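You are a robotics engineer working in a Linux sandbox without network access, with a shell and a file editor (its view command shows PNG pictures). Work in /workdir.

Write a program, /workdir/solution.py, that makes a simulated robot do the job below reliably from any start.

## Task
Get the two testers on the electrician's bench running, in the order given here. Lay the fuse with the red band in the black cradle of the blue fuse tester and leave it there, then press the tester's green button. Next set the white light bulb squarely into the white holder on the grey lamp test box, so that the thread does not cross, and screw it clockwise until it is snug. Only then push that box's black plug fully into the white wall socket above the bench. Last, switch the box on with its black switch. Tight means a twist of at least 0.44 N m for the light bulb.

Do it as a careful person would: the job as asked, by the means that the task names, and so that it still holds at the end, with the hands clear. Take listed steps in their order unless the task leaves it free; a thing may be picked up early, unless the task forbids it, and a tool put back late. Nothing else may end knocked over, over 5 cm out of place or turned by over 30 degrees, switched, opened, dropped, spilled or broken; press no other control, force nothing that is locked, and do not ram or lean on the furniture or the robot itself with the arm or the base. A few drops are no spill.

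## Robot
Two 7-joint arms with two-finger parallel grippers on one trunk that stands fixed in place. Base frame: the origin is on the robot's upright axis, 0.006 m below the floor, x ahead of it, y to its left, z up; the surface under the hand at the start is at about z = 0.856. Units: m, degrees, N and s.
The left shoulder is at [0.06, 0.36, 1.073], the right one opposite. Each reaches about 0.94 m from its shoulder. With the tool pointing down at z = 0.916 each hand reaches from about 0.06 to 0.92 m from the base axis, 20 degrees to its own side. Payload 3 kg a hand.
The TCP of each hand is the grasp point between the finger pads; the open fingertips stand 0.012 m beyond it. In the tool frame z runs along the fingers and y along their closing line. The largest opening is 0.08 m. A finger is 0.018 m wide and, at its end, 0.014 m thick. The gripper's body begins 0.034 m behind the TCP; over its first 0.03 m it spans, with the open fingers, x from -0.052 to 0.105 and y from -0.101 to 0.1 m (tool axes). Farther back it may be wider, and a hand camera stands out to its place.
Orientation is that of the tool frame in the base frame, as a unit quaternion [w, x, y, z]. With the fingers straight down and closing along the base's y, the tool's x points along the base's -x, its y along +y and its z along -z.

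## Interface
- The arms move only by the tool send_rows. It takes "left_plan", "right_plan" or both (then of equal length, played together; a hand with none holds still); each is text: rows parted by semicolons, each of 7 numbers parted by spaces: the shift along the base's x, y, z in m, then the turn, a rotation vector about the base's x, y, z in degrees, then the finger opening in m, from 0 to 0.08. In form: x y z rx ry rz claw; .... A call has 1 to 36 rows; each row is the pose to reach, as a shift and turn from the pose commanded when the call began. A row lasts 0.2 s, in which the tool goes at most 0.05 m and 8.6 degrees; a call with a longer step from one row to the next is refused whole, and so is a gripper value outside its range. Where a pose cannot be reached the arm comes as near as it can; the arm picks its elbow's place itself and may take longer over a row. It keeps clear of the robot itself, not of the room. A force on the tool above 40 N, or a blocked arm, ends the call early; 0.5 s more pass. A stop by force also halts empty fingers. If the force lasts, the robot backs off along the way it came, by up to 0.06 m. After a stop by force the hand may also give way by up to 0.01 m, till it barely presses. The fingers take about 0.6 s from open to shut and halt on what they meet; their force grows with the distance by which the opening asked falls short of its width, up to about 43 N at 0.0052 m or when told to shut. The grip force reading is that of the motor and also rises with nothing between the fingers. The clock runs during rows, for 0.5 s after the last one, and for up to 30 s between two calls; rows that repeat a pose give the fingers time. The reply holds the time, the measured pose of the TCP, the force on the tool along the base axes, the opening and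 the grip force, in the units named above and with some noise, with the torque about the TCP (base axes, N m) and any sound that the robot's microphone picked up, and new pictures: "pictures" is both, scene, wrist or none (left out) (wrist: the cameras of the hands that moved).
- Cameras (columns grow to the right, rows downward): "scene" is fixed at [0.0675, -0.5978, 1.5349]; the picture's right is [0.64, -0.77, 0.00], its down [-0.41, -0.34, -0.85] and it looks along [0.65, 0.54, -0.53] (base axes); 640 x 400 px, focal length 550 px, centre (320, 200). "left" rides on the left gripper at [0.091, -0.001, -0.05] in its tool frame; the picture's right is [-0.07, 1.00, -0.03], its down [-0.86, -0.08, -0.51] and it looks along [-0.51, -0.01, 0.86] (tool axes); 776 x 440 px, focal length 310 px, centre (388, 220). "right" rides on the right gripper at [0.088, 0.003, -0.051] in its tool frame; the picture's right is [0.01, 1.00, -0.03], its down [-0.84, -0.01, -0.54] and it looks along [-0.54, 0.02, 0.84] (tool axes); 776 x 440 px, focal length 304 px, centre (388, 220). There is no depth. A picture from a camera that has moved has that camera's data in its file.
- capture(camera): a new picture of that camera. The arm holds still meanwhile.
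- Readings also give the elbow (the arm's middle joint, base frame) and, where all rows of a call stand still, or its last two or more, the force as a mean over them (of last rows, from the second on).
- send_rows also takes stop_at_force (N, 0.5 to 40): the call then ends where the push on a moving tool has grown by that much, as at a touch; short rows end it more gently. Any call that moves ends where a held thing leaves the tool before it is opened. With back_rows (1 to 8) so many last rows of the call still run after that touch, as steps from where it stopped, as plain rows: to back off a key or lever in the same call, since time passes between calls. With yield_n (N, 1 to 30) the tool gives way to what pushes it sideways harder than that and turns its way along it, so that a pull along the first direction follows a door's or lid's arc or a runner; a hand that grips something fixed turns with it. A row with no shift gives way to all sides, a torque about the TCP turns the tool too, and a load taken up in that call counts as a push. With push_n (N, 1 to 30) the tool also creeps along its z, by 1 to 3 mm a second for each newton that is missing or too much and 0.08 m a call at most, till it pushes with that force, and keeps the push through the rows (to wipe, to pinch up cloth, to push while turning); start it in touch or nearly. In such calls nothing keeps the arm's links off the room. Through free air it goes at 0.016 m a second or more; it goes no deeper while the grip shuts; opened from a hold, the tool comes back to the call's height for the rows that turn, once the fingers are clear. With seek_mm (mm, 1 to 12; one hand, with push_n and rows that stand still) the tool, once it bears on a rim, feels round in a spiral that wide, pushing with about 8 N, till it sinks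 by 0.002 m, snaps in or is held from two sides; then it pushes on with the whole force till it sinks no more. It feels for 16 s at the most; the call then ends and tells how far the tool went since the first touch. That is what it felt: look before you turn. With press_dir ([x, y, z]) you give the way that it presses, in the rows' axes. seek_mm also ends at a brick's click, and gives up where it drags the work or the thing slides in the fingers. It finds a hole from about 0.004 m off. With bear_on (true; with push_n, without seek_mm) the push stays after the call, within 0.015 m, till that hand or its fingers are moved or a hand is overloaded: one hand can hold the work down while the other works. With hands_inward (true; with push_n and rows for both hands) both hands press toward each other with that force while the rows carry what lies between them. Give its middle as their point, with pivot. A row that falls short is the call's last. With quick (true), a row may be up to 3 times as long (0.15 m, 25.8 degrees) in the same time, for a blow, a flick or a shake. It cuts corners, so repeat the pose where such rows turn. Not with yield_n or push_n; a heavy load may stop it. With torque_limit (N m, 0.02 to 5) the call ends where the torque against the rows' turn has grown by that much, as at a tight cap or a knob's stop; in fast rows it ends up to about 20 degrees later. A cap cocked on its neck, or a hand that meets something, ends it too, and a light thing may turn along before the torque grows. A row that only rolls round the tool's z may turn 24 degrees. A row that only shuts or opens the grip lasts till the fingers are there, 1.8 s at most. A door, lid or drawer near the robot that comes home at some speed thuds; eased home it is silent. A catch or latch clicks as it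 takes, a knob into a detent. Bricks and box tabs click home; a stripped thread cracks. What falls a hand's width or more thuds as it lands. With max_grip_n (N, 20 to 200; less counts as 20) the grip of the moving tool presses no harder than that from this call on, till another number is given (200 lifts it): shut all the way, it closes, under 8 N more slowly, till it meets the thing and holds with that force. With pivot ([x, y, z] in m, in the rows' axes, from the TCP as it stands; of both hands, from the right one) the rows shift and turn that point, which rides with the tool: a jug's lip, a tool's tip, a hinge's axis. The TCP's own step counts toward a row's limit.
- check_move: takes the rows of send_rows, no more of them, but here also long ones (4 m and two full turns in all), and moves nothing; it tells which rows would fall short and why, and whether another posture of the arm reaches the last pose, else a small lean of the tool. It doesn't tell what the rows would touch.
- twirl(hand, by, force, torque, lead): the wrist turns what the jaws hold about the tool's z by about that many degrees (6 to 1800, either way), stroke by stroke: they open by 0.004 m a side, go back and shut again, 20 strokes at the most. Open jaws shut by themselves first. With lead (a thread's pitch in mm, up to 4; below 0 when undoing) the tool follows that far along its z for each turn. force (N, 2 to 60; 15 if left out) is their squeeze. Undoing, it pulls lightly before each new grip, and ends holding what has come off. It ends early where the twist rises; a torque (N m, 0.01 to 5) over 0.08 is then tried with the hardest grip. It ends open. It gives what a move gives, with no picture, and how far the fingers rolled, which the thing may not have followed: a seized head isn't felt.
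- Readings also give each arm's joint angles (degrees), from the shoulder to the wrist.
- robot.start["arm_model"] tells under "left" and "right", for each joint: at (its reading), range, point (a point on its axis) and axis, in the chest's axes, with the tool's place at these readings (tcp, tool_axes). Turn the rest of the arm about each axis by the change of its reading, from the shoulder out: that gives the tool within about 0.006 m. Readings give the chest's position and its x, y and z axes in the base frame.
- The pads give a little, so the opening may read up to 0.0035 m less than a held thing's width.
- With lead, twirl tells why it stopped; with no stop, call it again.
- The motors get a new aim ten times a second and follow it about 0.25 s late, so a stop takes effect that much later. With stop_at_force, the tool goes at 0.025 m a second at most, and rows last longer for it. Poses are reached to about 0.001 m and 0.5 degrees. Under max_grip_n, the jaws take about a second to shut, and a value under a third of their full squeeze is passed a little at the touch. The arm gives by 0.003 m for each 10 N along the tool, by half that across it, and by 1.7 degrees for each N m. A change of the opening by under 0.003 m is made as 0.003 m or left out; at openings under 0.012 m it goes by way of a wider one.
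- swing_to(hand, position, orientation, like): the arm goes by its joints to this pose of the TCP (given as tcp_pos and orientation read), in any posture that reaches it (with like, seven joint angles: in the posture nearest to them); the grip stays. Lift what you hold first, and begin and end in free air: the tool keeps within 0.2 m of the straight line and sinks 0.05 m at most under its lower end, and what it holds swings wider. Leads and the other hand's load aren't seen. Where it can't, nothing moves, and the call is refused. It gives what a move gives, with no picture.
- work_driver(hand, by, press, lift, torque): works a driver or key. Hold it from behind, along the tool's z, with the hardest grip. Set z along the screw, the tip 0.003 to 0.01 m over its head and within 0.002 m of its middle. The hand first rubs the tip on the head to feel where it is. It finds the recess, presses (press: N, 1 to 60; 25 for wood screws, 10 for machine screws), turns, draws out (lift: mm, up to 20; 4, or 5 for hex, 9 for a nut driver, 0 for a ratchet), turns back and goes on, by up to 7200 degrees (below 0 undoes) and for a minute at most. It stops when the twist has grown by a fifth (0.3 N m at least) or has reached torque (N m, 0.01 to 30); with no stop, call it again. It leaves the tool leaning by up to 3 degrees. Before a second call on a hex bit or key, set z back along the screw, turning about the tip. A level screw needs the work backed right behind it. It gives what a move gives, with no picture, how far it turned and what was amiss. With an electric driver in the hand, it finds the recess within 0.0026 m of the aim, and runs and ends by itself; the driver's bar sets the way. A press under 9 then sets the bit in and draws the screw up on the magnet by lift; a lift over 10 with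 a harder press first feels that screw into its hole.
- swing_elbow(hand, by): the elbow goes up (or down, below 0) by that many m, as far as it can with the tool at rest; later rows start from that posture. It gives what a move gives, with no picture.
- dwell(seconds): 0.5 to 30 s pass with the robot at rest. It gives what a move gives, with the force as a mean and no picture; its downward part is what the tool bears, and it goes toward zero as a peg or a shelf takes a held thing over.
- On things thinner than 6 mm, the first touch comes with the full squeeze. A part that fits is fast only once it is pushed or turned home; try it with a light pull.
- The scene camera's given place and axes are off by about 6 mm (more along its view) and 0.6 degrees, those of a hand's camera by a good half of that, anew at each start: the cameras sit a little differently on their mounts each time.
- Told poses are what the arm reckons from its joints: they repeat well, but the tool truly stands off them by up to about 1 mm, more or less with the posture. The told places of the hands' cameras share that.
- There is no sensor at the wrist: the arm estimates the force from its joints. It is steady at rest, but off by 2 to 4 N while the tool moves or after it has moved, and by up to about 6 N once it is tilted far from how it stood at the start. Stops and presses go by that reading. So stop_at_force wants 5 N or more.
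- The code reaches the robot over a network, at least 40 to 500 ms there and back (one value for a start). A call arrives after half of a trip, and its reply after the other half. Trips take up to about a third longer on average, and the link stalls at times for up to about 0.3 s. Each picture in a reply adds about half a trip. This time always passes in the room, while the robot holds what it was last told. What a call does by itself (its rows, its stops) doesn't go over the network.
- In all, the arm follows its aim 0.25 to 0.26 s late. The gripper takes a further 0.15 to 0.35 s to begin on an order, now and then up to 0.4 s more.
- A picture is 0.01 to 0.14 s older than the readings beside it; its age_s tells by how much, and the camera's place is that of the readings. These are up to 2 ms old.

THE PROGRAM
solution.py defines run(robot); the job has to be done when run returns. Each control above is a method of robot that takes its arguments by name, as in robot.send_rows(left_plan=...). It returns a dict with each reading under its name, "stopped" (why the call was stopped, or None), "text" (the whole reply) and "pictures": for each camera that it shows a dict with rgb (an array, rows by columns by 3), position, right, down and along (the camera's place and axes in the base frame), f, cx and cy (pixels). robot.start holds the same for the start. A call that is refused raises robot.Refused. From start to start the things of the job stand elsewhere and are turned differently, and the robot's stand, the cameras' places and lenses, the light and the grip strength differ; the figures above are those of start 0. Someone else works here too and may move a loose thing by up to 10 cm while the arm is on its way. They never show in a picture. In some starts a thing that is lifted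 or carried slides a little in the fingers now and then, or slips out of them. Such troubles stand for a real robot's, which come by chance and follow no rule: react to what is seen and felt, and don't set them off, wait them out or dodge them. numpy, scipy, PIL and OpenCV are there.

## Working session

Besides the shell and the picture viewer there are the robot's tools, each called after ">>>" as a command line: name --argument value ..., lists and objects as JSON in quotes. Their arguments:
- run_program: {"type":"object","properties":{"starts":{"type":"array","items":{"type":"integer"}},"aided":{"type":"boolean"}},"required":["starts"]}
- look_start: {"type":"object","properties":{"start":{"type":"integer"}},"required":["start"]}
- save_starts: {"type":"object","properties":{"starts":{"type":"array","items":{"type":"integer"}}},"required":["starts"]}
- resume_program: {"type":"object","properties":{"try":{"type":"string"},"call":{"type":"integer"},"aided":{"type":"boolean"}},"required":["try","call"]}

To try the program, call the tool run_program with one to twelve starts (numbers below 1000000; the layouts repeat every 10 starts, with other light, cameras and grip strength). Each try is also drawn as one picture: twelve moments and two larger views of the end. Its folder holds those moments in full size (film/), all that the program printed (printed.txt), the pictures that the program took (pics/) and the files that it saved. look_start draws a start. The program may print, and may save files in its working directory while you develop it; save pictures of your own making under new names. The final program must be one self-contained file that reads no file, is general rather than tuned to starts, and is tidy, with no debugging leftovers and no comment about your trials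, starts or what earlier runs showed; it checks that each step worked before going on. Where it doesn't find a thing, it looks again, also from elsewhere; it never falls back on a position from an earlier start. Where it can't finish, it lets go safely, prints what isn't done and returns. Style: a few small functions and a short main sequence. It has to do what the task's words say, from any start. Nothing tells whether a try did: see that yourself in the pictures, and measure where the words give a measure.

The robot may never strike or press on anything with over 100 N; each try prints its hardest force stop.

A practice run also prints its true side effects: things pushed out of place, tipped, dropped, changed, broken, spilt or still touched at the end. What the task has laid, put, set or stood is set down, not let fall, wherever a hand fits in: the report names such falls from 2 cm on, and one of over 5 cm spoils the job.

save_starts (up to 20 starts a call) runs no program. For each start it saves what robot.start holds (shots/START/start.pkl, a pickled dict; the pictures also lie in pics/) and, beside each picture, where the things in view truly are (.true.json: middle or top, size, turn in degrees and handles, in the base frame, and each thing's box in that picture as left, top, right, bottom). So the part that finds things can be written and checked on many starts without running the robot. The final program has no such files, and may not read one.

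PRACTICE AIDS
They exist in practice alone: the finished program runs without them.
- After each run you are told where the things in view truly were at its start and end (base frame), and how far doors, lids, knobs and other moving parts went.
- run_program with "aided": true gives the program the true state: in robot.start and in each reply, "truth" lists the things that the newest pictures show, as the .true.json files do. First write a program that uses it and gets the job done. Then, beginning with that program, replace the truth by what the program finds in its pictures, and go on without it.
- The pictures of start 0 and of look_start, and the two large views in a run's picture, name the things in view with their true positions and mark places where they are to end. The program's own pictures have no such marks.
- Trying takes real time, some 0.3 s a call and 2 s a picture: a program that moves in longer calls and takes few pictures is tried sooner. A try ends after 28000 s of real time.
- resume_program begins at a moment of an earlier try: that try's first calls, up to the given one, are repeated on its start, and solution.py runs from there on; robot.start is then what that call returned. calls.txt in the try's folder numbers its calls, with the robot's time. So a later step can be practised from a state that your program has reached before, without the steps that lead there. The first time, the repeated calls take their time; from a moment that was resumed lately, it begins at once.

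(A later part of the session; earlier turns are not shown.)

```bash
cd /workdir && cat dev/src/d_bench.py
```

```text
# ---------------------------------------------------------------- the bench

# Blocks to keep clear of, from the bench top below the socket: x into the wall, y to the left.
FURNITURE = {
    "bench": ((-0.58, -0.35, -0.5), (0.05, 0.97, 0)),
    "back wall": ((0.04, -1, -1), (1, 2, 2)),
    "side wall": ((-2, -1.5, -1), (1, -0.39, 2)),
    "drawer cabinet": ((-0.185, 0.14, 0.35), (0.1, 0.76, 0.64)),
    "parts bin": ((-0.52, -0.265, 0), (-0.31, -0.1, 0.072)),
    "socket plates": ((-0.54, 0.015, 0), (-0.325, 0.185, 0.02)),
    "back boxes": ((-0.54, 0.22, 0), (-0.357, 0.406, 0.035)),
    "junction boxes": ((-0.16, 0.464, 0), (0.05, 0.74, 0.028)),
    "tape rolls": ((-0.205, 0.745, 0), (0.05, 0.97, 0.04)),
}
TRUNK = ((-0.3, -0.25, 0), (0.12, 0.25, 1.2))
LOOKOUTS = {"left": [(-0.35, 0.57), (-0.25, 0.4), (-0.45, 0.7)], "right": [(-0.2, 0.2), (-0.15, -0.05), (-0.25, 0.35)]}


class Bench:
    """What is known of the workplace. One arm works at it while the other one rests."""

    def __init__(self, robot):
        self.arm, self.idle = Arm(robot, "right"), Arm(robot, "left")
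        self.mishaps = Failed, robot.Refused
        self.lookouts = {side: cycle(spots) for side, spots in LOOKOUTS.items()}
        self.ground = None
        self.frames, self.first_frames = {}, {}
        self.margin = 0.003
        self.screwed = 0

    def use(self, side):
        if self.arm.side != side:
            self.park()
            self.arm, self.idle = self.idle, self.arm
        return self.arm

    def park(self):
        self.begin([Option(0, [rest_pose(self.arm)])])

    def toward_wall(self, frame, by):
        return pose(by * self.ground[:3, 0]) @ frame

    def blocks(self, *without):
        """All that the arm has to keep clear of, the given things left out."""
        limbs = self.idle.body([self.idle.joints])[0, :, :3]
        blocks = [(UPRIGHT, *TRUNK), (UPRIGHT, limbs.min(0) - 0.07, limbs.max(0) + 0.07)]
        blocks += [(self.ground, *corners) for name, corners in FURNITURE.items() if name not in without]
        return blocks + [(frame, *MM * np.array(corners)) for thing, frame in self.frames.items()
                         if thing not in without for corners in thing.bulk]

    def begin(self, options, *without, wanted=0.02):
        """Choose one of the options, in which the given things may be touched, and swing to its first pose."""
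        option, postures = self.arm.choose(options, self.blocks(*without), wanted=wanted)
        self.arm.swing(self.arm.route(postures[0], self.blocks(), self.ground[2, 3] + 0.14))
        if option.opening != self.arm.opening:
            self.arm.grip(option.opening)
        return option

    def allows(self, plan, thing, frame, margin=0.003):
        """Whether a plan could be made with this margin if the thing had this frame."""
        imagined = copy(self)
        imagined.frames, imagined.margin = {**self.frames, thing: frame}, margin
        try:
            plan(imagined)
        except Blocked:
            return False
        return True

    def look_at(self, target, distance, pitch, count, *without):
        """Pictures of a place from different sides."""
        tools = {(side, rise, far): pose(target) @ lean(side, pitch + rise) @ stand_off(distance + far)
                 for side, rise, far in product(range(-75, 91, 15), range(-15, 46, 15), (0, 0.05, 0.1))}
        eyes = {key: apply(tool, CAMERA) - target for key, tool in tools.items()}
        blocks, views = self.blocks(*without), []
        hidden = {key: clearance(balls(target + np.outer(np.linspace(0.25, 1, 16), eye)), blocks) < 0.02
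                  for key, eye in eyes.items()}
        for _ in range(count):
            options = []
            for (side, rise, far), tool in tools.items():
                apart = min([55] + [angle(eyes[side, rise, far], place(view.camera) - target) for view in views])
                cost = abs(side + 20) / 90 + abs(rise) / 40 + 12 * far - apart / 20 + 4 * hidden[side, rise, far]
                options.append(Option(cost, [tool]))
            self.begin(options, wanted=0.04)
            views.append(self.arm.look())
        return views

    def notice(self, things, views, middle, reach):
        """Note where the pictures show these things, within reach of a place."""
        middle = apply(inverse(self.ground), middle)[:2]
        low, high = np.clip([middle - reach, middle + reach], (-0.55, -0.3), (-0.02, 0.92))
        for thing in things:
            known = [self.frames.pop(thing)] if thing in self.frames else []
            match = thing.fit(views, [*known, *thing.guesses(views, self.ground, low, high)])
            if match:
                self.frames[thing] = match.frame

    def survey(self, *things):
        """Look over the arm's side of the bench till these things are found."""
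        for _ in LOOKOUTS[self.arm.side]:
            missing = [thing for thing in things if thing not in self.frames]
            if missing:
                middle = apply(self.ground, (*next(self.lookouts[self.arm.side]), 0.1))
                self.notice(missing, self.look_at(middle, 0.33, 0, 2), middle, 0.28)

    def locate(self, thing, pitch=0, count=2, beside=()):
        """Find a thing and measure from close by where it is, and which other things lie beside it."""
        for _ in range(3):
            self.survey(thing)
            if thing in self.frames:
                middle = place(self.frames[thing])
                self.notice([thing, *beside], self.look_at(middle, 0.2, pitch, count, thing), middle, 0.057)
                if thing in self.frames and length(place(self.frames[thing]) - middle) < 0.04:
                    return self.frames[thing]
        raise Failed(f"the {thing.name} is nowhere to be seen")

    def confirm(self, thing, view):
        """A thing's frame as corrected by one more picture, which has to show it still there."""
        match = thing.shape.fit(self.frames[thing], [view], np.minimum(thing.slack, (2, 2, 1, 0.5, 0.5, 1)), 14)
        if match.support < 0.25:
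            raise Failed(f"the {thing.name} is no longer where it was")
        return match.frame


def rest_pose(arm):
    return shift(0.34, 0.42 if arm.side == "left" else -0.42, 1.25) @ lean(0, 15)


def stand_off(distance):
    """The tool's shift from a place that its camera sees from this distance, clear of the fingers."""
    return shift(*distance * np.array([0.42, 0, -0.91]) - CAMERA)


# ---------------------------------------------------------------- carrying

def raised(frame, by):
    return shift(z=by) @ frame


def grips_from(frame, headings, pitches, opening, back=0.05, cost=0):
    """Ways to bring the fingers round a frame's origin."""
    return [Option(cost + abs(pitch) / 40, frame @ lean(side, pitch) @ [shift(z=-back), UPRIGHT], opening)
            for side, pitch in product(headings, pitches)]


def plug_grips(holds, rolls):
    return [grip._replace(poses=grip.poses @ turn(x=roll))
            for (cost, aside, headings, opening), height, roll in product(holds, (0.004, 0.011), rolls)
            for grip in grips_from(shift(aside, 0, height), headings, range(-50, 51, 10), opening,
                                   cost=cost + 100 * height + abs(roll) / 8)]


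FUSE_GRIPS = (grips_from(shift(z=0.007), (0, 180), range(-50, 51, 10), 0.028)
              + grips_from(shift(z=0.007), (90, 270), range(-50, 51, 10), 0.06, cost=1))
BULB_GRIPS = grips_from(UPRIGHT, range(0, 360, 30), range(0, 71, 10), 0.08, 0.07)
BOX_GRIPS = grips_from(shift(z=-0.006), range(0, 360, 30), range(-40, 41, 20), 0.06)
PLUG_HOLDS = [(0, 0, (90, 270), 0.054), (2, 0, (40, 140, 220, 320), 0.068),  # by its sides or its corners
              (3, 0.016, (0, 180), 0.058), (3, -0.016, (0, 180), 0.058)]  # by its ends, beside the cord
PLUG_GRIPS = plug_grips(PLUG_HOLDS[:2], [0])
ALL_PLUG_GRIPS = plug_grips(PLUG_HOLDS, range(-16, 17, 8))


@dataclass
class Errand:
    """A thing to be taken with one of the grips and brought along one of its ways."""
    thing: Thing
    grips: list
    ways: Callable  # gives the ways on from the bench and the thing's frame
    touching: int = 0  # in so many last poses of a way the thing touches its target
    lift: float = 0.012

    def free_ways(self, bench, frame):
        spheres, blocks = self.thing.surface(), bench.blocks(self.thing, "bench")
        needed = min(0.002, clearance(swept(spheres, [frame]), blocks) - 0.002)
        return [way for way in self.ways(bench, frame) if needed < clearance(
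            swept(spheres, line([frame, frame, *way.poses[:-self.touching or None]])), blocks)]

    def options(self, bench):
        frame, blocks = bench.frames[self.thing], bench.blocks(self.thing)
        grips = [grip for grip in self.grips if hand_clearance(frame @ grip.poses, grip.opening, blocks) > 0]
        lifted = raised(frame, self.lift)
        return [Option(grip.cost + way.cost, [*frame @ grip.poses, *[lifted, *way.poses] @ grip.poses[1]], grip.opening)
                for grip, way in product(grips, grips and self.free_ways(bench, lifted))]

    def plan(self, bench):
        bench.arm.choose(self.options(bench), bench.blocks(self.thing), margin=bench.margin, patience=0)

    def fetch(self, bench):
        """Pick the thing up and carry it."""
        arm, thing = bench.arm, self.thing
        grip = inverse(bench.frames[thing]) @ bench.begin(self.options(bench), thing).poses[1]
        goal = bench.confirm(thing, arm.look()) @ grip
        if arm.feel(goal, 9) and length(place(goal - arm.tool)) > 0.005:
            raise Failed(f"something is in the way of the {thing.name}")
        arm.grip(0)
        arm.load, arm.way_back = (thing, grip), []
        arm.move(raised(arm.aim, self.lift), step=0.005)
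        return self.carry(bench)

    def carry(self, bench):
        """Bring the thing along the best way, up to the poses in which it touches; return these."""
        arm, frame = bench.arm, check_load(bench.arm)[0].frame
        options = [Option(way.cost, way.poses @ arm.load[1], arm.width + 0.01) for way in self.free_ways(bench, frame)]
        way, postures = arm.choose(options, bench.blocks(self.thing), from_here=True, margin=0)
        first, last = np.split(way.poses, [len(way.poses) - self.touching])
        for joints in postures[len(line([arm.tool, *first])):0:-2][::-1]:
            arm.way_back.append(arm.joints)
            arm.swing([joints])
        return last @ inverse(arm.load[1])


def check_load(arm):
    """See how the load sits between the fingers; return its match and the picture with it blanked out."""
    (thing, grip), view = arm.load, arm.look()
    if arm.width < 0.012:
        raise Failed(f"the {thing.name} is not in the hand")
    match = thing.fit_in_hand(view, arm.tool, grip)
    arm.load = thing, inverse(match.frame) @ arm.tool
    view.hide(apply(match.frame, thing.shape.samples[:, :3]))
    return match, view


def insert(bench, target, seat, force, short):
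    """Push the load along its axis into a seat on the target, trying round it while it stops too short."""
    arm, seat = bench.arm, inverse(bench.frames[target]) @ seat
    for aside in [(0, 0, 0), *lathe([(0.002, 0)], 6)]:
        match, view = check_load(arm)
        if match.support < 0.22:
            raise Failed(f"the {arm.load[0].name} sits askew in the hand")
        goal, grip = bench.confirm(target, view) @ seat @ pose(aside), arm.load[1]
        arm.move(goal @ shift(z=0.026) @ grip, step=0.005, degrees=3)
        touched = arm.feel(goal @ shift(z=-0.005 - 0.0004 * force) @ grip, force)
        if touched and (inverse(goal) @ arm.tool @ inverse(grip))[2, 3] < short:
            return
        arm.move(goal @ shift(z=0.028) @ grip, step=0.005)
    raise Failed(f"the {arm.load[0].name} does not go into the {target.name}")


def let_go(bench):
    thing, grip = bench.arm.load
    bench.frames[thing], bench.arm.load = bench.arm.tool @ inverse(grip), None
    withdraw(bench, thing)


def withdraw(bench, *without):
    """Open the fingers a little and draw them back from what they were at."""
    arm = bench.arm
    arm.grip(min(0.08, arm.width + 0.016))
    options = [Option(abs(up) * 10 - back * 20, [raised(arm.aim @ shift(z=-back), up)], arm.width)
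               for back, up in product((0.07, 0.05, 0.03), (0, 0.02, -0.02))]
    arm.move(*arm.choose(options, bench.blocks(*without), from_here=True, margin=-0.003, wanted=0.01)[0].poses, step=0.015)


def press(bench, thing, spot, pitches, forces, sound):
    """Push with shut fingers on a spot of a thing, harder each time till the sound comes; tell whether it did."""
    arm, frame, spot = bench.arm, bench.frames[thing], raised(spot, 0.012)
    way = bench.begin(grips_from(frame @ spot, range(0, 360, 30), pitches, 0, 0.035), thing)
    frame, touch = bench.confirm(thing, arm.look()), inverse(frame) @ way.poses[1]
    arm.move(frame @ raised(touch, 0.012), step=0.01)
    arm.sounds = ""
    for force in forces:
        if sound not in arm.sounds:
            arm.feel(frame @ raised(touch, -0.024), force)
    arm.move(frame @ raised(touch, 0.012), way.poses[0], step=0.01)
    return sound in arm.sounds


# ---------------------------------------------------------------- making way

def stood(frame, spot, more):
    """A frame set upright on a spot and turned by some more degrees."""
    return pose(spot) @ turn(z=heading(frame[:, 0]) + more)


def cord_span(bench, plug):
    return length(apply(plug, (0, -0.05, 0)) - apply(bench.frames[BOX], CORD))


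def open_places(bench, thing, frame):
    """Frames in which a thing could stand freely on the bench, the handiest first."""
    blocks, ends = bench.blocks(thing, "bench"), []
    cord = thing is PLUG and max(0.24, cord_span(bench, frame), cord_span(bench, bench.frames[SOCKET] @ PLUGGED) + 0.04)
    for spot in apply(bench.ground, lattice((-0.27, -0.2, 0), (-0.09, 0.8, 0), 0.03)):
        gap = clearance(balls(spot + lattice((0, 0, 0.01), (0, 0, 0.3), 0.1)), blocks)
        for more in range(-90, 91, 45) if gap > 0.04 else ():
            end = raised(stood(frame, spot, more), thing.rests[0][0])
            if not cord or cord_span(bench, end) < cord:
                ends.append((3 * length(place(end - frame)) + abs(more) / 60 + 0.4 / gap, end))
    return [end for _, end in sorted(ends, key=lambda entry: entry[0])]


def ways_up(bench, frame, height):
    """Ways to a height above the bench: straight, or by way of a place farther from the wall."""
    lows = [bench.toward_wall(frame, -away) for away in (0, 0.05, 0.11)]
    return [[low, raised(low, bench.ground[2, 3] + height - low[2, 3])] for low in lows]


def ways_down(ends, bench, frame):
    return [Option(rank / 4 + 5 * lift, [*stops, raised(end, lift), raised(end, 0.01)])
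            for (rank, end), lift in product(enumerate(ends), (0.015, 0.08))
            for stops in ways_up(bench, frame, end[2, 3] - bench.ground[2, 3] + lift)]


def set_down(bench):
    bench.arm.feel(raised(bench.arm.aim, -0.016), 6)
    let_go(bench)


def make_way(bench, plan, thing, grips, places):
    """While a plan is blocked, move the thing to one of the places with which it would not be."""
    def ample(end):
        return all(bench.allows(plan, thing, bench.toward_wall(end, spare), 0.008) for spare in (0.005, 0))

    side = bench.arm.side
    for _ in range(3):
        if bench.allows(plan, thing, bench.frames[thing]):
            return
        ends = list(islice(filter(ample, places(bench, thing, bench.frames[thing])), 6))
        bench.use("right")
        Errand(thing, grips, partial(ways_down, ends)).fetch(bench)
        set_down(bench)
        bench.locate(thing, 10, 3)
        bench.use(side)


def recover(bench):
    """After a mishap, put back what the hand holds and draw it back."""
    arm = bench.arm
    if arm.load and arm.width > 0.012:
        thing = arm.load[0]
        while arm.way_back:
            arm.swing([arm.way_back.pop()])
        with suppress(Blocked):
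            Errand(thing, [], partial(ways_down, [bench.frames[thing]])).carry(bench)
        set_down(bench)
    arm.load = None
    if bench.frames and clearance(balls([place(arm.tool)]), bench.blocks()) < 0.03:
        withdraw(bench, FUSE, BULB, PLUG)
```

```bash
cd /workdir && cat dev/src/e_steps.py
```

```text
# ---------------------------------------------------------------- the steps

def find_the_bench(bench):
    """Draw both hands back, check their cameras and find the wall socket, from which the room is laid out."""
    def lookout(arm, y):
        return shift(y=y) @ rest_pose(arm) @ turn(*arm.random.uniform(-1, 1, 3) * (0, 5, 12))

    views = []
    for arm in (bench.idle, bench.arm):
        arm.move(lookout(arm, 0))
        arm.calibrate()
    for y in (0.12, -0.12):
        bench.arm.move(lookout(bench.arm, y))
        views.append(bench.arm.look())
    match = SOCKET.fit(views, SOCKET.guesses(views, shift(z=0.856), (0.6, -1), (1.2, 0.2)))
    if not match:
        raise Failed("the wall socket is nowhere to be seen")
    bench.frames[SOCKET], bench.ground = match.frame, raised(match.frame, -0.17)
    bench.survey(BOX, BULB, PLUG)
    bench.ground = raised(bench.locate(SOCKET, 35, 3), -0.17)


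def ways_to_cradle(bench, fuse):
    cradle = bench.frames[TESTER] @ CRADLE
    return [Option(10 * height, [raised(fuse, cradle[2, 3] + height - fuse[2, 3]),
                                 *(raised(cradle @ turn(z=end), up) for up in (height, 0.026, 0.009))])
            for end, height in product((0, 180), (0.03, 0.09))]


def lay_the_fuse(bench):
    def in_cradle():
        fuse = bench.locate(FUSE, beside=(BLUE_FUSE, YELLOW_FUSE))
        return np.all(np.abs(place(inverse(bench.frames[TESTER] @ CRADLE) @ fuse)) < (0.007, 0.011, 0.006))

    arm, errand = bench.use("left"), Errand(FUSE, FUSE_GRIPS, ways_to_cradle, 1)
    bench.locate(TESTER)
    if in_cradle():
        return
    make_way(bench, errand.plan, BULB, BULB_GRIPS, open_places)
    above, = errand.fetch(bench)
    insert(bench, TESTER, raised(above, -0.009), 6, 0.012)
    arm.move(raised(arm.aim, 0.001))
    let_go(bench)
    if not in_cradle():
        raise Failed("the fuse does not lie in the cradle")


def press_the_button(bench):
    if not press(bench, TESTER, UPRIGHT, [0], (10, 20, 32), "click"):
        raise Failed("the button does not click")


def nudges(bench, thing, frame):
    """Frames a little beside the one in which the box stood at first, the nearest first."""
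    middle = bench.first_frames.setdefault(thing, frame) @ shift(0.04)
    moves = sorted((move for move in lattice((-1, -1, -1), (1, 1, 1), 0.34) if length(move) < 1.1), key=length)
    frames = [middle @ shift(0.036 * x, 0.036 * y) @ turn(z=21 * z) @ shift(-0.04) for x, y, z in moves]
    blocks = bench.blocks(thing, "bench")
    return [frame for frame in frames if clearance(swept(thing.surface(), [frame]), blocks) > 0.01]


def plan_plugging(bench):
    bench.frames[BULB] = bench.frames[BOX] @ HOLDER
    Errand(PLUG, PLUG_GRIPS, ways_to_socket, 1).plan(bench)


def plan_round_the_box(bench):
    """Plan to work the switch, with some room to spare toward the wall, and to lift the plug."""
    frames = dict(bench.frames)
    for box in (frames[BOX], bench.toward_wall(frames[BOX], 0.008)):
        bench.frames.update({BOX: box, BULB: box @ HOLDER, PLUG: frames[SOCKET] @ PLUGGED})
        bench.arm.choose(ways_to_switch(box), bench.blocks(), margin=bench.margin, patience=0)
    bench.frames = frames
    Errand(PLUG, ALL_PLUG_GRIPS, lambda _, plug: [Option(0, [plug])]).plan(bench)


def free_the_plug(bench):
    bench.locate(PLUG, 10, 3)
    make_way(bench, plan_plugging, PLUG, ALL_PLUG_GRIPS, open_places)


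def free_the_box(bench):
    bench.locate(BOX)
    make_way(bench, plan_round_the_box, BOX, BOX_GRIPS, nudges)


def make_room_at_the_box(bench):
    """Before the bulb stands in the way, shift the plug and the box if the hand could not work at them."""
    bench.use("right")
    hemmed_in = persist(free_the_plug, bench, 2)
    persist(free_the_box, bench, 2)
    if hemmed_in:
        persist(free_the_plug, bench, 2)


def ways_to_turn(_, bulb):
    return [Option(60 / stroke, [bulb, bulb @ turn(z=-stroke)]) for stroke in (100, 60, 35)]


def ways_to_holder(bench, bulb):
    seats = [stood(bulb, place(bench.frames[BOX] @ HOLDER), more) for more in range(-150, 181, 30)]
    return [Option(length(difference(bulb, seat)[1]) / 90 + way.cost,
                   [raised(bulb, seat[2, 3] + 0.035 - bulb[2, 3]), raised(seat, 0.035), raised(seat, 0.028), *way.poses])
            for seat in seats for way in ways_to_turn(bench, seat)]


def screw(arm, start, end, most):
    """Turn the bulb in strokes from one pose to another till it resists; return by how many degrees."""
    turned, free = 0, True
    while free and turned < most:
        arm.move(start)
        arm.grip(0)
        free = arm.play(line([start, end], degrees=3), torque_limit=0.7)
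        turned += length(difference(start, arm.tool)[1])
        arm.grip(0.074)
    return turned


def fit_the_bulb(bench):
    arm, holder, bulb = bench.arm, bench.locate(BOX) @ HOLDER, bench.locate(BULB, 15)
    if bulb[2, 2] > 0.95:
        bulb = bench.frames[BULB] = pose(place(bulb))
    if length(place(holder - bulb)) < 0.015:
        seat, end = Errand(BULB, BULB_GRIPS, ways_to_turn, 2, lift=0).fetch(bench)
    else:
        seat, end = Errand(BULB, BULB_GRIPS, ways_to_holder, 2).fetch(bench)
        insert(bench, BOX, seat, 6, 0.006)
        bench.screwed = 0
    bench.frames[BULB], arm.load = pose(place(arm.aim @ inverse(arm.load[1]))), None
    start = arm.aim
    end = bench.frames[BULB] @ raised(inverse(seat) @ end, -0.002) @ inverse(bench.frames[BULB]) @ start
    turned = screw(arm, start, end, 720)
    bench.screwed += turned
    if bench.screwed < 120:
        screw(arm, end, start, bench.screwed + 30)
        bench.screwed = 0
        raise Failed("the bulb's thread is crossed")
    withdraw(bench, BULB)
    if turned >= 720:
        raise Failed("the bulb does not get snug")


def ways_to_socket(bench, plug):
    home = bench.frames[SOCKET] @ PLUGGED
    level, ways = home @ shift(z=0.09) @ turn(x=-35), []
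    swivel = (heading(level[:, 0]) - heading(plug[:, 0])) % 360
    lifts = ways_up(bench, plug, 0.1) + ways_up(bench, plug, 0.17)
    for (low, high), by, tilt in product(lifts, (swivel, swivel - 360), (0, 30)):
        halfway = stood(plug, place(high + level) / 2, by / 2) @ turn(x=tilt)
        ways.append(Option(abs(by) / 180 + 5 * length(place(high - plug)),
                           [low, high, halfway, level, home @ shift(z=0.035), home @ shift(z=0.005)]))
    return ways


def plug_in(bench):
    def proud():
        """By how much the plug stands out of the socket."""
        plug = inverse(bench.frames[SOCKET] @ PLUGGED) @ bench.locate(PLUG, 25, 3)
        return plug[2, 3] if length(place(plug)) < 0.02 else np.inf

    if proud() == np.inf:
        make_way(bench, plan_plugging, PLUG, ALL_PLUG_GRIPS, open_places)
        Errand(PLUG, PLUG_GRIPS, ways_to_socket, 1).fetch(bench)
        bench.arm.sounds = ""
        insert(bench, SOCKET, bench.frames[SOCKET] @ PLUGGED, 36, 0.009)
        let_go(bench)
    if "snap" not in bench.arm.sounds or proud() > 0.003:
        if proud() < np.inf:
            press(bench, PLUG, shift(z=0.012), (-20, 20), [38], "snap")
        if proud() > 0.003:
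            raise Failed("the plug is not fully in")


def ways_to_switch(box):
    """Ways to pinch the lever and raise it by turning the hand about its pivot."""
    ways = []
    for pitch, roll, twist in product(range(15, 56, 5), (0, 180), (0, -15, 15)):
        pinch = turn(x=25) @ shift(y=-0.025) @ turn(y=twist) @ turn(x=-25) @ lean(90, pitch, roll)
        poses = [pinch @ shift(z=-0.05), *(turn(x=-up) @ pinch for up in range(0, 37, 9))]
        ways.append(Option(abs(pitch - 40) / 40 + abs(twist) / 10, box @ SWITCH @ poses, 0.03))
    return ways


def switch_on(bench):
    def lit():
        bulb = place(bench.frames[BOX] @ HOLDER)
        return any(view.glows(bulb) for view in bench.look_at(bulb, 0.25, 20, 2, BULB))

    if lit():
        return
    way = bench.begin(ways_to_switch(bench.locate(BOX, 20)))
    bench.arm.feel(way.poses[1], 8)
    bench.arm.grip(0)
    bench.arm.move(*way.poses[2:], step=0.003, degrees=4)
    withdraw(bench)
    if not lit():
        raise Failed("the bulb does not light")


def persist(step, bench, attempts=5):
    """Try a step till it works; return what went wrong last if it never does."""
    for _ in range(attempts):
        try:
            recover(bench)
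            return step(bench)
        except bench.mishaps as error:
            trouble = error
    return trouble


STEPS = [find_the_bench, lay_the_fuse, press_the_button, make_room_at_the_box, fit_the_bulb, plug_in, switch_on]


def run(robot):
    bench = Bench(robot)
    for number, step in enumerate(STEPS):
        trouble = persist(step, bench)
        if trouble:
            print(f"Not done, as {trouble}:", ", ".join(left.__name__.replace("_", " ") for left in STEPS[number:]))
            break
    persist(Bench.park, bench)
```

```bash
cd /workdir && cat dev/mk dev/pp dev/lg; cat dev/dbg2.py; cat dev/plan.py; cat dev/sub.py; cat dev/nofuse.py; cat dev/cases.py dev/vis.py
```

```text
#!/bin/bash
# usage: dev/mk [extra files]  -> solution.py (with debug hooks);  dev/mk final -> clean
cd /workdir; if [ "$1" = final ]; then cat dev/src/a_* dev/src/b_* dev/src/bb_* dev/src/[c-e]_* > solution.py; else cat dev/src/a_* dev/src/b_* dev/src/bb_* dev/src/[c-e]_* "$@" dev/dbg.py dev/dbg2.py > solution.py; fi; python3 -B -c "import solution"
#!/bin/bash
# usage: dev/pp STEPS cases...   (offline planner on two cores)
s=$1; shift; printf '%s\n' "$@" | timeout ${T:-560} xargs -P2 -n1 python3 /workdir/dev/plan.py $s 2>&1 | grep -v "^ \|^Trace"
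#!/bin/bash
# usage: [A=from-pattern] dev/lg RUNPREFIX [grep pattern]
for d in /workdir/runs/$1*; do echo "=== ${d##*/}"; sed -n "/${A:-.}/,\$p" $d/log.txt | grep -E "${2:-^[^.]}" | sed 's/ q \[[^]]*\]//; s/send_rows //; s/  */ /g; s/lamp test //; s/stopped in row.*//; s/stop_at_//; s/head //g; s/ lean /\//g; s/ xz /\//g; s/\[ /[/g; s/ \]/]/g' | cut -c1-${W:-150}; done

# ---- more debug hooks: errors against the truth
def _true(name):
    T=TRUTH
    try:
        if name.endswith(' fuse'): t=T[name]; return np.array(t['centre']),t
        if name=='fuse tester': t=T['fuse cradle']; return apply(pose(t['top'])@turn(z=t['yaw']+90),(.085,-.046,.008)),t
        if name=='bulb': t=T['light bulb']; return np.array(t['centre']),t
        if name=='lamp test box': t=T['lamp test box']; return apply(pose(t['centre'])@turn(z=t['yaw']),(-.04,0,.0475)),t
        if name=='plug': t=T['lamp test box plug']; return np.array(t['centre']),t
        if name=='wall socket': t=T['lamp test box socket']; return apply(pose(t['centre'])@turn(z=t['yaw']+90),(-.011,0,0)),t
    except KeyError: pass
    return None,None
def _err(thing,F):
    p,t=_true(thing.name); c=apply(F,{'bulb':(0,0,-.0265),'plug':(0,0,-.0095)}.get(thing.name,(0,0,0)))
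    s='yaw %.0f tilt %.1f'%(heading(F[:,0]),angle(F[:3,2],(0,0,1)))
    return f'{c.round(3)} {s}' if p is None else f'err {((c-p)*1000).round(1)} {s} (true {t["yaw"]:.0f} {t.get("tilt")})'
FITS=[]; _last=[None]
def _wrap(owner,name,after=None,before=None):
    f=owner[name] if isinstance(owner,dict) else getattr(owner,name)
    def g(*a,**k):
        if before: before(*a,**k)
        r=f(*a,**k)
        if after: after(r,*a,**k)
        return r
    g.__name__=f.__name__; g.__doc__=f.__doc__
    if isinstance(owner,dict): owner[name]=g
    else: setattr(owner,name,g)
_G=globals()
def _m(): m=_last[0]; return 'sup %.2f ev %.0f'%(m.support,m.evidence)
def _note(kind,thing,F,n=1):
    FITS.append((kind,thing.name,F,[(len(LOG)-n+i,_cams[len(LOG)-n+i]) for i in range(n)])); log(f'#{len(FITS)-1} [{SPY.n}]',kind,thing.name,_m(),_err(thing,F))
_cams={}
def _tool(T): return 'head %.0f lean %.0f xz %.1f'%(heading(T[:,2]) if T[2,2]>-.999 else heading(-T[:,0]),angle(T[:3,2],(0,0,-1)),T[2,0])
_wrap(Arm,'picture',lambda v,a:_cams.__setitem__(len(LOG)-1,v.camera))
_wrap(Shape,'fit',lambda r,*a,**k:_last.__setitem__(0,r))
_wrap(_G,'best_of',lambda r,*a:_last.__setitem__(0,r))
_wrap(Arm,'calibrate',lambda r,a:log('# calib',a.side,_m(),(place(a.mount_error)*1000).round(1)))
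_wrap(Thing,'fit',lambda r,t,v,g:_note('fit',t,r.frame,len(v)))
_confirm=Bench.confirm
def _c(b,t,v):
    try: return _confirm(b,t,v)
    finally: _note('confirm',t,_last[0].frame)
Bench.confirm=_c
_grip=[None]
def _held(r,arm):
    t,grip=arm.load[0],_grip[0]; _last[0]=r[0]
    _note('held',t,_last[0].frame); mv,sp=difference(inverse(grip),inverse(arm.tool)@_last[0].frame); log('#    slide',(mv*1000).round(1),sp.round(1),'w',arm.width)
_wrap(_G,'check_load',_held,lambda arm:_grip.__setitem__(0,arm.load[1]))
_wrap(_G,'screw',lambda r,*a:log('# screwed %.0f'%r))
def _glow(r,v,m):
    l=v.sample(v.project(m+lathe([(0.014,-0.005),(0.014,0.012)]))[None])[0]@LIGHT; l=l[np.isfinite(l)]; log('# glows',r,len(l),'%.2f %.3f'%(l.mean(),l.std()/l.mean()))
_wrap(View,'glows',_glow)
def _chosen(r,arm,options,blocks,*a,**k):
    o=r[0]
    if len(o.poses)>1 and 'patience' not in k: log('# chose of',len(options),'cost %.1f'%o.cost,_tool(o.poses[1]),'->',_tool(o.poses[-1]),'gap %.0f'%(1000*hand_clearance(line([o.poses[0],*o.poses]),o.opening,blocks)),'open %.3f'%o.opening)
_wrap(Arm,'choose',_chosen)
for _n in ('find_the_bench','lay_the_fuse','press_the_button','fit_the_bulb','make_room_at_the_box','set_down','plug_in','switch_on'):
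    if _n in _G: _wrap(_G,_n,before=lambda *a,_n=_n,**k:(log('##',_n,'call',SPY.n,'cpu %.0f'%time.process_time()),setattr(SPY,'tag',_n)))
STEPS=[_G[s.__name__] for s in STEPS]
_quiet=[0]
_wrap(Bench,'allows',lambda r,*a:(_quiet.__setitem__(0,0),log('. allows',r)),lambda *a:_quiet.__setitem__(0,1))
_wrap(Failed,'__init__',before=lambda s,*a:_quiet[0] or log('#! FAILED',*a))
_run2=run
def run(robot):
    try: _run2(robot)
    finally: pickle.dump(FITS,open('fits.pkl','wb'))
"""offline planner test: python3 dev/plan.py STEP[,STEP] START|rN ...   (kinematic fake robot, true frames)"""
import sys,time; sys.path.insert(0,'/workdir/dev')
import os; os.environ['OMP_NUM_THREADS']=os.environ['OPENBLAS_NUM_THREADS']='1'
from common import *
for _f in ('a','b','bb','c','d','e'): exec(open(glob.glob('/workdir/dev/src/%s_*'%_f)[0]).read())
def layouts():
    if os.path.exists('/workdir/dev/layouts.pkl'): return pickle.load(open('/workdir/dev/layouts.pkl','rb'))
    out={}
    for d in glob.glob('/workdir/runs/015*'):
        T=pickle.load(open(d+'/log.pkl','rb'))[-1]['truth']; t=T['lamp test box socket']
        G=pose(t['centre'])@turn(z=t['yaw']+90)@shift(-.011,0,-.17); z=G[2,3]; F={}
        t=T['red fuse']; F['FUSE']=pose(t['centre'])@turn(z=t['yaw'])
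        for c in('blue','yellow'): t=T[c+' fuse']; F[c.upper()+'_FUSE']=pose(t['centre'])@turn(z=t['yaw'])
        t=T['fuse cradle']; F['TESTER']=pose(t['top'])@turn(z=t['yaw']+90)@shift(.085,-.046,.008)
        t=T['light bulb']; F['BULB']=shift(*t['centre'][:2],z+.08)
        t=T['lamp test box']; F['BOX']=pose(t['centre'])@turn(z=t['yaw'])@shift(-.04,0,.0475)
        t=T['lamp test box plug']; F['PLUG']=pose(t['centre'])@turn(z=t['yaw'])@shift(z=.0095)
        out[int(d.split('start')[1])%10]={k:inverse(G)@v for k,v in F.items()}
    pickle.dump(out,open('/workdir/dev/layouts.pkl','wb')); return out
LAY=layouts()
def case(name):
    if name[0]!='r':
        t=truth(name)['lamp test box socket']; F=dict(LAY[int(name)%10])
        return pose(t['centre'])@turn(z=t['yaw']+90)@shift(-.011,0,-.17),F
    r=np.random.default_rng(int(name[1:])); u=r.uniform; yaw=u(-7,7)
    G=shift(u(.79,.92)+yaw*.008,u(-.47,-.36)+yaw*.016,u(.84,.865))@turn(z=yaw); F=dict(LAY[r.integers(10)])
    while True:
        B=shift(u(-.21,-.07),u(.03,.33),.095)@turn(z=u(-180,180) if os.environ.get('ANY') else u(-185,15))@shift(-.04); c=apply(B,lattice((-.06,-.07,0),(.14,.07,0)))
        if c[:,0].max()>.035 or c[:,0].min()<-.315 or c[:,1].max()>.44: continue
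        bl=[(B,*MM*np.array(BOX.bulk[0]))]; ex=apply(B,(.14,0,-.064))
        P=shift(u(-.24,-.02) if u()<.5 else u(-.045,-.02),u(-.2,.3),.031)@turn(z=u(-180,180))@turn(x=r.choice([0,0,u(-20,20)]))
        if clearance(balls([place(P)]),bl)<.045 or not .08<length(place(P)-ex)<.32: continue
        U=shift(u(-.3,-.05),u(-.1,.45),.08)
        if clearance(balls([place(U)-(0,0,.03)]),bl)<.06 or length(place(U-P)[:2])<.09: continue
        F.update(BOX=B,PLUG=P,BULB=U); return G,F
class Fake:
    class Refused(Exception): pass
    def __init__(s):
        s.start=load(0); s.r={k:v for k,v in s.start.items() if k!='pictures'}; s.n=0
        s.ch={d:Chain(s.start['arm_model'][d],pose(s.start['chest position'])) for d in('left','right')}; s.cmd={d:s.ch[d].forward([np.radians(s.r[d+'_joint angles'])])[7,0] for d in s.ch}
        for d in s.ch: s.put(d,np.radians(s.r[d+'_joint angles']))
        s.start=dict(s.r)
    def put(s,d,q,stopped=None):
        T=s.ch[d].forward([q])[7,0]; x,y,z,w=Rotation.from_matrix(T[:3,:3]).as_quat(); s.n+=1
        s.r.update({d+'_joint angles':np.degrees(q),d+'_tcp_pos':place(T),d+'_orientation':[w,x,y,z],'stopped':stopped,'heard':'click snap'}); return s.r
    def swing_to(s,hand,position,orientation,like): s.cmd[hand]=s.ch[hand].forward([np.radians(like)])[7,0]; return s.put(hand,np.radians(like))
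    def send_rows(s,**k):
        d='left' if 'left_plan' in k else 'right'; q=np.radians(s.r[d+'_joint angles']); C=s.cmd[d]
        for row in k[d+'_plan'].split(';'):
            v=np.array(row.split(),float); s.cmd[d]=pose(place(C)+v[:3],(turn(*v[3:6])@C)[:3,:3]); (n,),ok=s.ch[d].solve(s.cmd[d],q[None])
            if not ok.all(): say('SHORT')
            else: q=n
        s.r[d+'_gripper_width']=v[6] or s.w
        return s.put(d,q)
class Done(Exception): pass
OUT=[]
def say(*a): OUT.append(' '.join(map(str,a)))
class V:
    def __init__(s,arm): s.camera=arm.tool@pose(CAMERA)
    def glows(s,m): return any("o30" in o for o in OUT)
Arm.look=lambda a:V(a)
def _tool(T): return '%.0f/%.0f/%+.1f'%(heading(T[:,2]) if T[2,2]>-.999 else heading(-T[:,0]),angle(T[:3,2],(0,0,-1)),T[2,0])
_choose=Arm.choose
def choose(arm,options,blocks,*a,**k):
    t=time.time(); o,q=_choose(arm,options,blocks,*a,**k)
    if len(o.poses)>1 and not k.get('from_here') and 'patience' not in k: say('[c%.1f %s>%s gap%.0f o%.0f n%d %.0fs]'%(o.cost,_tool(o.poses[1]),_tool(o.poses[-1]),1000*hand_clearance(line([o.poses[0],*o.poses]),o.opening,blocks),1000*o.opening,len(o.poses),time.time()-t)); LAST.append((arm,o,q,blocks))
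    return o,q
Arm.choose=choose; LAST=[]
TRUE={}
def _fit(thing,views,guesses): return Match(100,.9,TRUE[thing])
Thing.fit=_fit; Thing.guesses=lambda *a:[]
Bench.confirm=lambda b,t,v:b.frames[t]
def check_load(arm): return Match(99,1,arm.tool@inverse(arm.load[1])),None
def insert(*a): raise Done
_let=let_go
def let_go(bench):
    arm=bench.arm; t=arm.load[0]; F=arm.tool@inverse(arm.load[1]); F[2,3]=bench.ground[2,3]+t.rests[0][0]; arm.move(F@arm.load[1]); TRUE[t]=F; F=inverse(bench.ground)@F; say('put',t.name,place(F)[:2].round(2),'%.0f'%heading(F[:,0])); _let(bench)
def everything(b):
    make_room_at_the_box(b); r=b.arm.robot
    for f,w,t,F in((fit_the_bulb,.057,BULB,TRUE[BOX]@HOLDER),(plug_in,.04,PLUG,TRUE[SOCKET]@PLUGGED)):
        r.w=w
        try: f(b)
        except Done: b.arm.load=None; withdraw(b,t); TRUE[t]=b.frames[t]=F
    r.w=.013; switch_on(b)
def test(name,step):
    G,F=case(name); robot=Fake(); b=Bench(robot); b.ground=G; OUT.clear(); LAST.clear()
    TRUE.update({globals()[k]:G@v for k,v in F.items()}); TRUE[SOCKET]=G@shift(z=.17)
    if step in('plug','switch'): TRUE[BULB]=TRUE[BOX]@HOLDER
    if step=='switch': TRUE[PLUG]=TRUE[SOCKET]@PLUGGED
    r=np.random.default_rng(abs(int(name.lstrip('r'))))
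    if step=='lying': h,t=BULB.rests[1+r.integers(12)]; TRUE[BULB]=raised(pose(place(TRUE[BULB])),h-.08)@t
    if step.startswith('moved'):
        r=np.random.default_rng([int(name.lstrip('r')),int(step[5:])]); step='fuse'; b.frames=dict(TRUE); bl=b.blocks(FUSE,'bench')
        while True:
            M=pose(apply(turn(z=r.uniform(0,360)),(r.uniform(.04,.1),0,0)))@TRUE[FUSE]@turn(z=r.uniform(-40,40))
            if clearance(balls(apply(M,lattice((-.025,-.009,0),(.025,.009,0),.01))),bl)>.008 and (inverse(G)@M)[0,3]>-.56: break
        TRUE[FUSE]=M; M=inverse(G)@M; say('fuse',place(M)[:2].round(3),'%.0f'%heading(M[:,0]))
    b.frames=dict(TRUE); robot.w=dict(fuse=.0155,bulb=.057,lying=.057,plug=.04,switch=.013,button=0,room=.04,all=.04)[step]
    for a in(b.arm,b.idle): a.move(rest_pose(a))
    if step=='button': b.use('left')
    f=dict(fuse=lay_the_fuse,button=press_the_button,bulb=fit_the_bulb,lying=fit_the_bulb,plug=plug_in,switch=switch_on,room=make_room_at_the_box,all=everything)[step]
    def g(b):
        try: f(b)
        except Failed as e: say('FAILED:',e); raise
    t=time.time()
    try: ok=not persist(g,b,int(os.environ.get('A',1)))
    except Done: ok=True
    d=lambda k:'%s(%.2f,%.2f,%.0f)'%(k.lower(),*place(F[k])[:2],heading(F[k][:,0]))
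    print('ok ' if ok else 'BAD',name,step,*(map(d,('BOX','PLUG','BULB')) if not ok or os.environ.get('V') else ()),*OUT,'calls',robot.n,'%.0fs'%(time.time()-t),flush=True); return b
if __name__=='__main__':
    for step in sys.argv[1].split(','):
        for n in sys.argv[2:]: test(n,step)
def sub(f,a,b):
    import glob
    p,=glob.glob('/workdir/dev/src/'+f+'_*'); s=open(p).read(); assert s.count(a)==1,(f,a,s.count(a)); open(p,'w').write(s.replace(a,b))
def redef(f,name,text):
    """replace a top-level def or a method (text given with its indentation)"""
    import glob,re
    p,=glob.glob('/workdir/dev/src/'+f+'_*'); s=open(p).read()
    m,=re.finditer(r'^( *)def %s\('%name,s,re.M); ind=len(m.group(1))
    e=re.compile(r'\n+(?= {0,%d}\S)|\n*\Z'%ind).search(s,m.end())
    open(p,'w').write(s[:m.start()]+text.strip('\n')+s[e.start():] if text else s[:m.start()]+s[e.end():])

STEPS=[s for s in STEPS if s not in (lay_the_fuse,press_the_button)]

"""recorded fits of the runs, with the truth at that time"""
import sys; sys.path.insert(0,'/workdir/dev')
import os; os.environ['OMP_NUM_THREADS']=os.environ['OPENBLAS_NUM_THREADS']='1'
from vis import *
NAME={'red fuse':'red fuse','blue fuse':'blue fuse','yellow fuse':'yellow fuse','bulb':'light bulb','plug':'lamp test box plug','lamp test box':'lamp test box','fuse tester':'fuse cradle','wall socket':'lamp test box socket'}
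class C: pass
def cases(name,kinds,runs):
    for d in sorted(sum((glob.glob('/workdir/runs/%s*'%r) for r in runs),[])):
        if not os.path.exists(d+'/fits.pkl'): continue
        L=logof(d)
        for i,(kind,n,fr,V) in enumerate(pickle.load(open(d+'/fits.pkl','rb'))):
            if n!=name or kind not in kinds: continue
            c=C(); c.id='%s#%d'%(d.split('/')[-1].replace('_start','_'),i); c.kind=kind; c.frame=fr; c.views=[]
            for k,cm in V:
                p=L[k]; v=View(p,cm); v.rgb=p['rgb']; v.tool=toolof(p); v.width=p['reply'][p['side']+'_gripper_width']
                for f in fingers(v.width-0.001,1.1*np.vstack([FINGER_TIP,FINGER_ROOT])): v.hide(apply(v.tool,f))
                c.views.append(v)
            T=L[V[-1][0]]['truth']; c.t=T.get(NAME[name]); c.T=T
            t=L[-1]['truth'].get('lamp test box socket')
            if t is None or c.t is None: continue
            c.ground=pose(t['centre'])@turn(z=t['yaw']+90)@shift(-.011,0,-.17)
            yield c
import sys; sys.path.insert(0,'/workdir/dev')
from ba import *
from mont import grid
for _f in sorted(glob.glob('/workdir/dev/src/b*.py')): exec(open(_f).read())
RUNS=sorted(glob.glob('/workdir/runs/015*'))
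def logof(d): return pickle.load(open(d+'/log.pkl','rb'))
def errof(d,side):
    x=pickle.load(open(d+'/err.pkl','rb'))[side]; return shift(*x[:3]/1000)@turn(*x[3:6])
def viewof(p,E,hide=True):
    v=View(p,cam(p)@E); v.rgb=p['rgb']; v.tool=toolof(p); w=p['reply'][p['side']+'_gripper_width']
    if hide:
        for f in fingers(w-0.002,np.vstack([FINGER_TIP*1.15,FINGER_ROOT*1.15])): v.hide(apply(v.tool,f))
    return v
def overlay(v,shape,frame,size=380,pad=1.3,gamma=0.7,txt='',draw=True):
    s=shape.outline(place(inverse(frame)@v.camera),shape.samples)[0]; px=v.project(apply(frame,s[:,:3]))
    c=(px.min(0)+px.max(0))/2; h=max((px.max(0)-px.min(0)).max()/2*pad,12); k=size/(2*h)
    M=np.array([[-k,0,size/2+k*c[0]],[0,-k,size/2+k*c[1]]])
    im=cv2.warpAffine((255*(v.rgb/255)**gamma).astype(np.uint8),M,(size,size),flags=cv2.INTER_CUBIC)
    if draw:
        for q in px@M[:,:2].T+M[:,2]: cv2.circle(im,tuple(int(a) for a in np.clip(q*16,-1e6,1e6)),12,(0,255,0),-1,cv2.LINE_AA,4)
    cv2.putText(im,txt,(3,14),0,0.45,(255,255,0),1)
    return im
def diff(A,B):
    D=inverse(A)@B; return np.r_[place(D)*1000,Rotation.from_matrix(D[:3,:3]).as_rotvec(degrees=True)]
def quality(S,frames,cases,sig=1.0):
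    a=b=0
    for F,(T,V) in zip(frames,cases):
        for v in V:
            _,o,s,w=S.edges(F,v,3); a+=w@(s/(1+(o/sig)**2)); b+=w.sum()
    return a/b
def tune(make,P,cases,slack,free=None,steps=(1,1,0.5,0.5,0.25,0.25,0.1),gauge=(1,1,1,0,0,0)):
    """coordinate descent on shape parameters P (mm); cases = [(true frame, views)]"""
    P=dict(P); frames=[T for T,V in cases]
    for it,st in enumerate(steps):
        sig=2 if it==0 else 1 if st>0.3 else 0.7
        best=quality(make(**P),frames,cases,sig)
        for k in free or list(P):
            for sg in(1,-1):
                moved=False
                for _ in range(6):
                    Q=dict(P); Q[k]=round(P[k]+sg*st,3); q=quality(make(**Q),frames,cases,sig)
                    if q<=best: break
                    P,best,moved=Q,q,True
                if moved: break
        S=make(**P); M=[S.fit(T,V,slack) for T,V in cases]; D=np.array([diff(T,m.frame) for m,(T,V) in zip(M,cases)])
        g=np.median(D,0)*gauge; frames=[m.frame@shift(*-g[:3]/1000)@turn(*-g[3:]) for m in M]
    print(round(best,3),P,'\n med',np.median(D,0).round(2),'sd',D.std(0).round(2),'support',np.round([m.support for m in M],2))
    return P,M
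_pad=np.array([(x,y,z) for y in(0,8.4) for x,z in((-8,-5.4),(10.2,-5.4),(10.2,9),(0,12),(-8,11.5))])/1000
_f=fingers(0.08,_pad); PADS_=Shape(_f[0],*(part(q,-8*LIGHT,0.001) for q in _f))
_cache={}
def calib(d,side,useba=True,L=None):
    if (d,side,useba) not in _cache:
        P=[p for p in L or logof(d) if p['side']==side][:2]; E=errof(d,side) if useba else np.eye(4)
        V=[viewof(p,E,False) for p in P]
        for v in V: v.camera=inverse(v.tool)@v.camera
        m=PADS_.fit(np.eye(4),V,(10,10,10,.1,0,.1) if useba else (10,10,10,.4,0,.4),25)
        if m.support<0.4: print("pad support",d,side,m.support)
        _cache[d,side,useba]=E@inverse(V[0].camera)@inverse(m.frame)@V[0].camera
    return _cache[d,side,useba]
LOGS={}
def getlog(d):
    if d not in LOGS: LOGS[d]=logof(d)
    return LOGS[d]
def benchz(T):
    return np.mean([T['lamp test box']['centre'][2]-.0475,T['lamp test box']['foot_top_z'][0],T['red fuse']['centre'][2]-.0088,T['lamp test box socket']['centre'][2]-.17])
def trueframe(T,n):
    z=benchz(T)
    if n=='fuse': t=T['red fuse']; return pose(t['centre'])@turn(z=t['yaw'])
    if n=='tester': t=T['fuse cradle']; return shift(*t['top'][:2],z)@turn(z=t['yaw']+90)
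    if n=='bulb': t=T['light bulb']; return shift(*t['centre'][:2],z)
    if n=='box': t=T['lamp test box']; return shift(*t['centre'][:2],z)@turn(z=t['yaw'])@shift(-.04)
    if n=='plug': t=T['lamp test box plug']; return pose(t['centre'])@turn(z=t['yaw'])@shift(z=.0095)
    if n=='socket': t=T['lamp test box socket']; return pose(t['centre'])@turn(z=t['yaw']+90)@shift(-.011)
TAG=dict(fuse='red fuse',tester='fuse cradle',bulb='light bulb',box='lamp test box',plug='lamp test box plug',socket='lamp test box socket')
def casesof(n,useba=True,tag=None,runs=None):
    out=[]
    for d in runs or RUNS:
        L=getlog(d); P=[p for p in L if p['tag'].split(' ',1)[1] in (tag or [TAG[n]])]
        out.append((trueframe(L[-1]['truth'],n),[viewof(p,calib(d,p['side'],useba,L)) for p in P]))
    return out
```

```bash
cd /workdir; ls; ls tries 2>/dev/null | tail -30
```

```text
dev
pics
runs
shots
solution.py
start0
```

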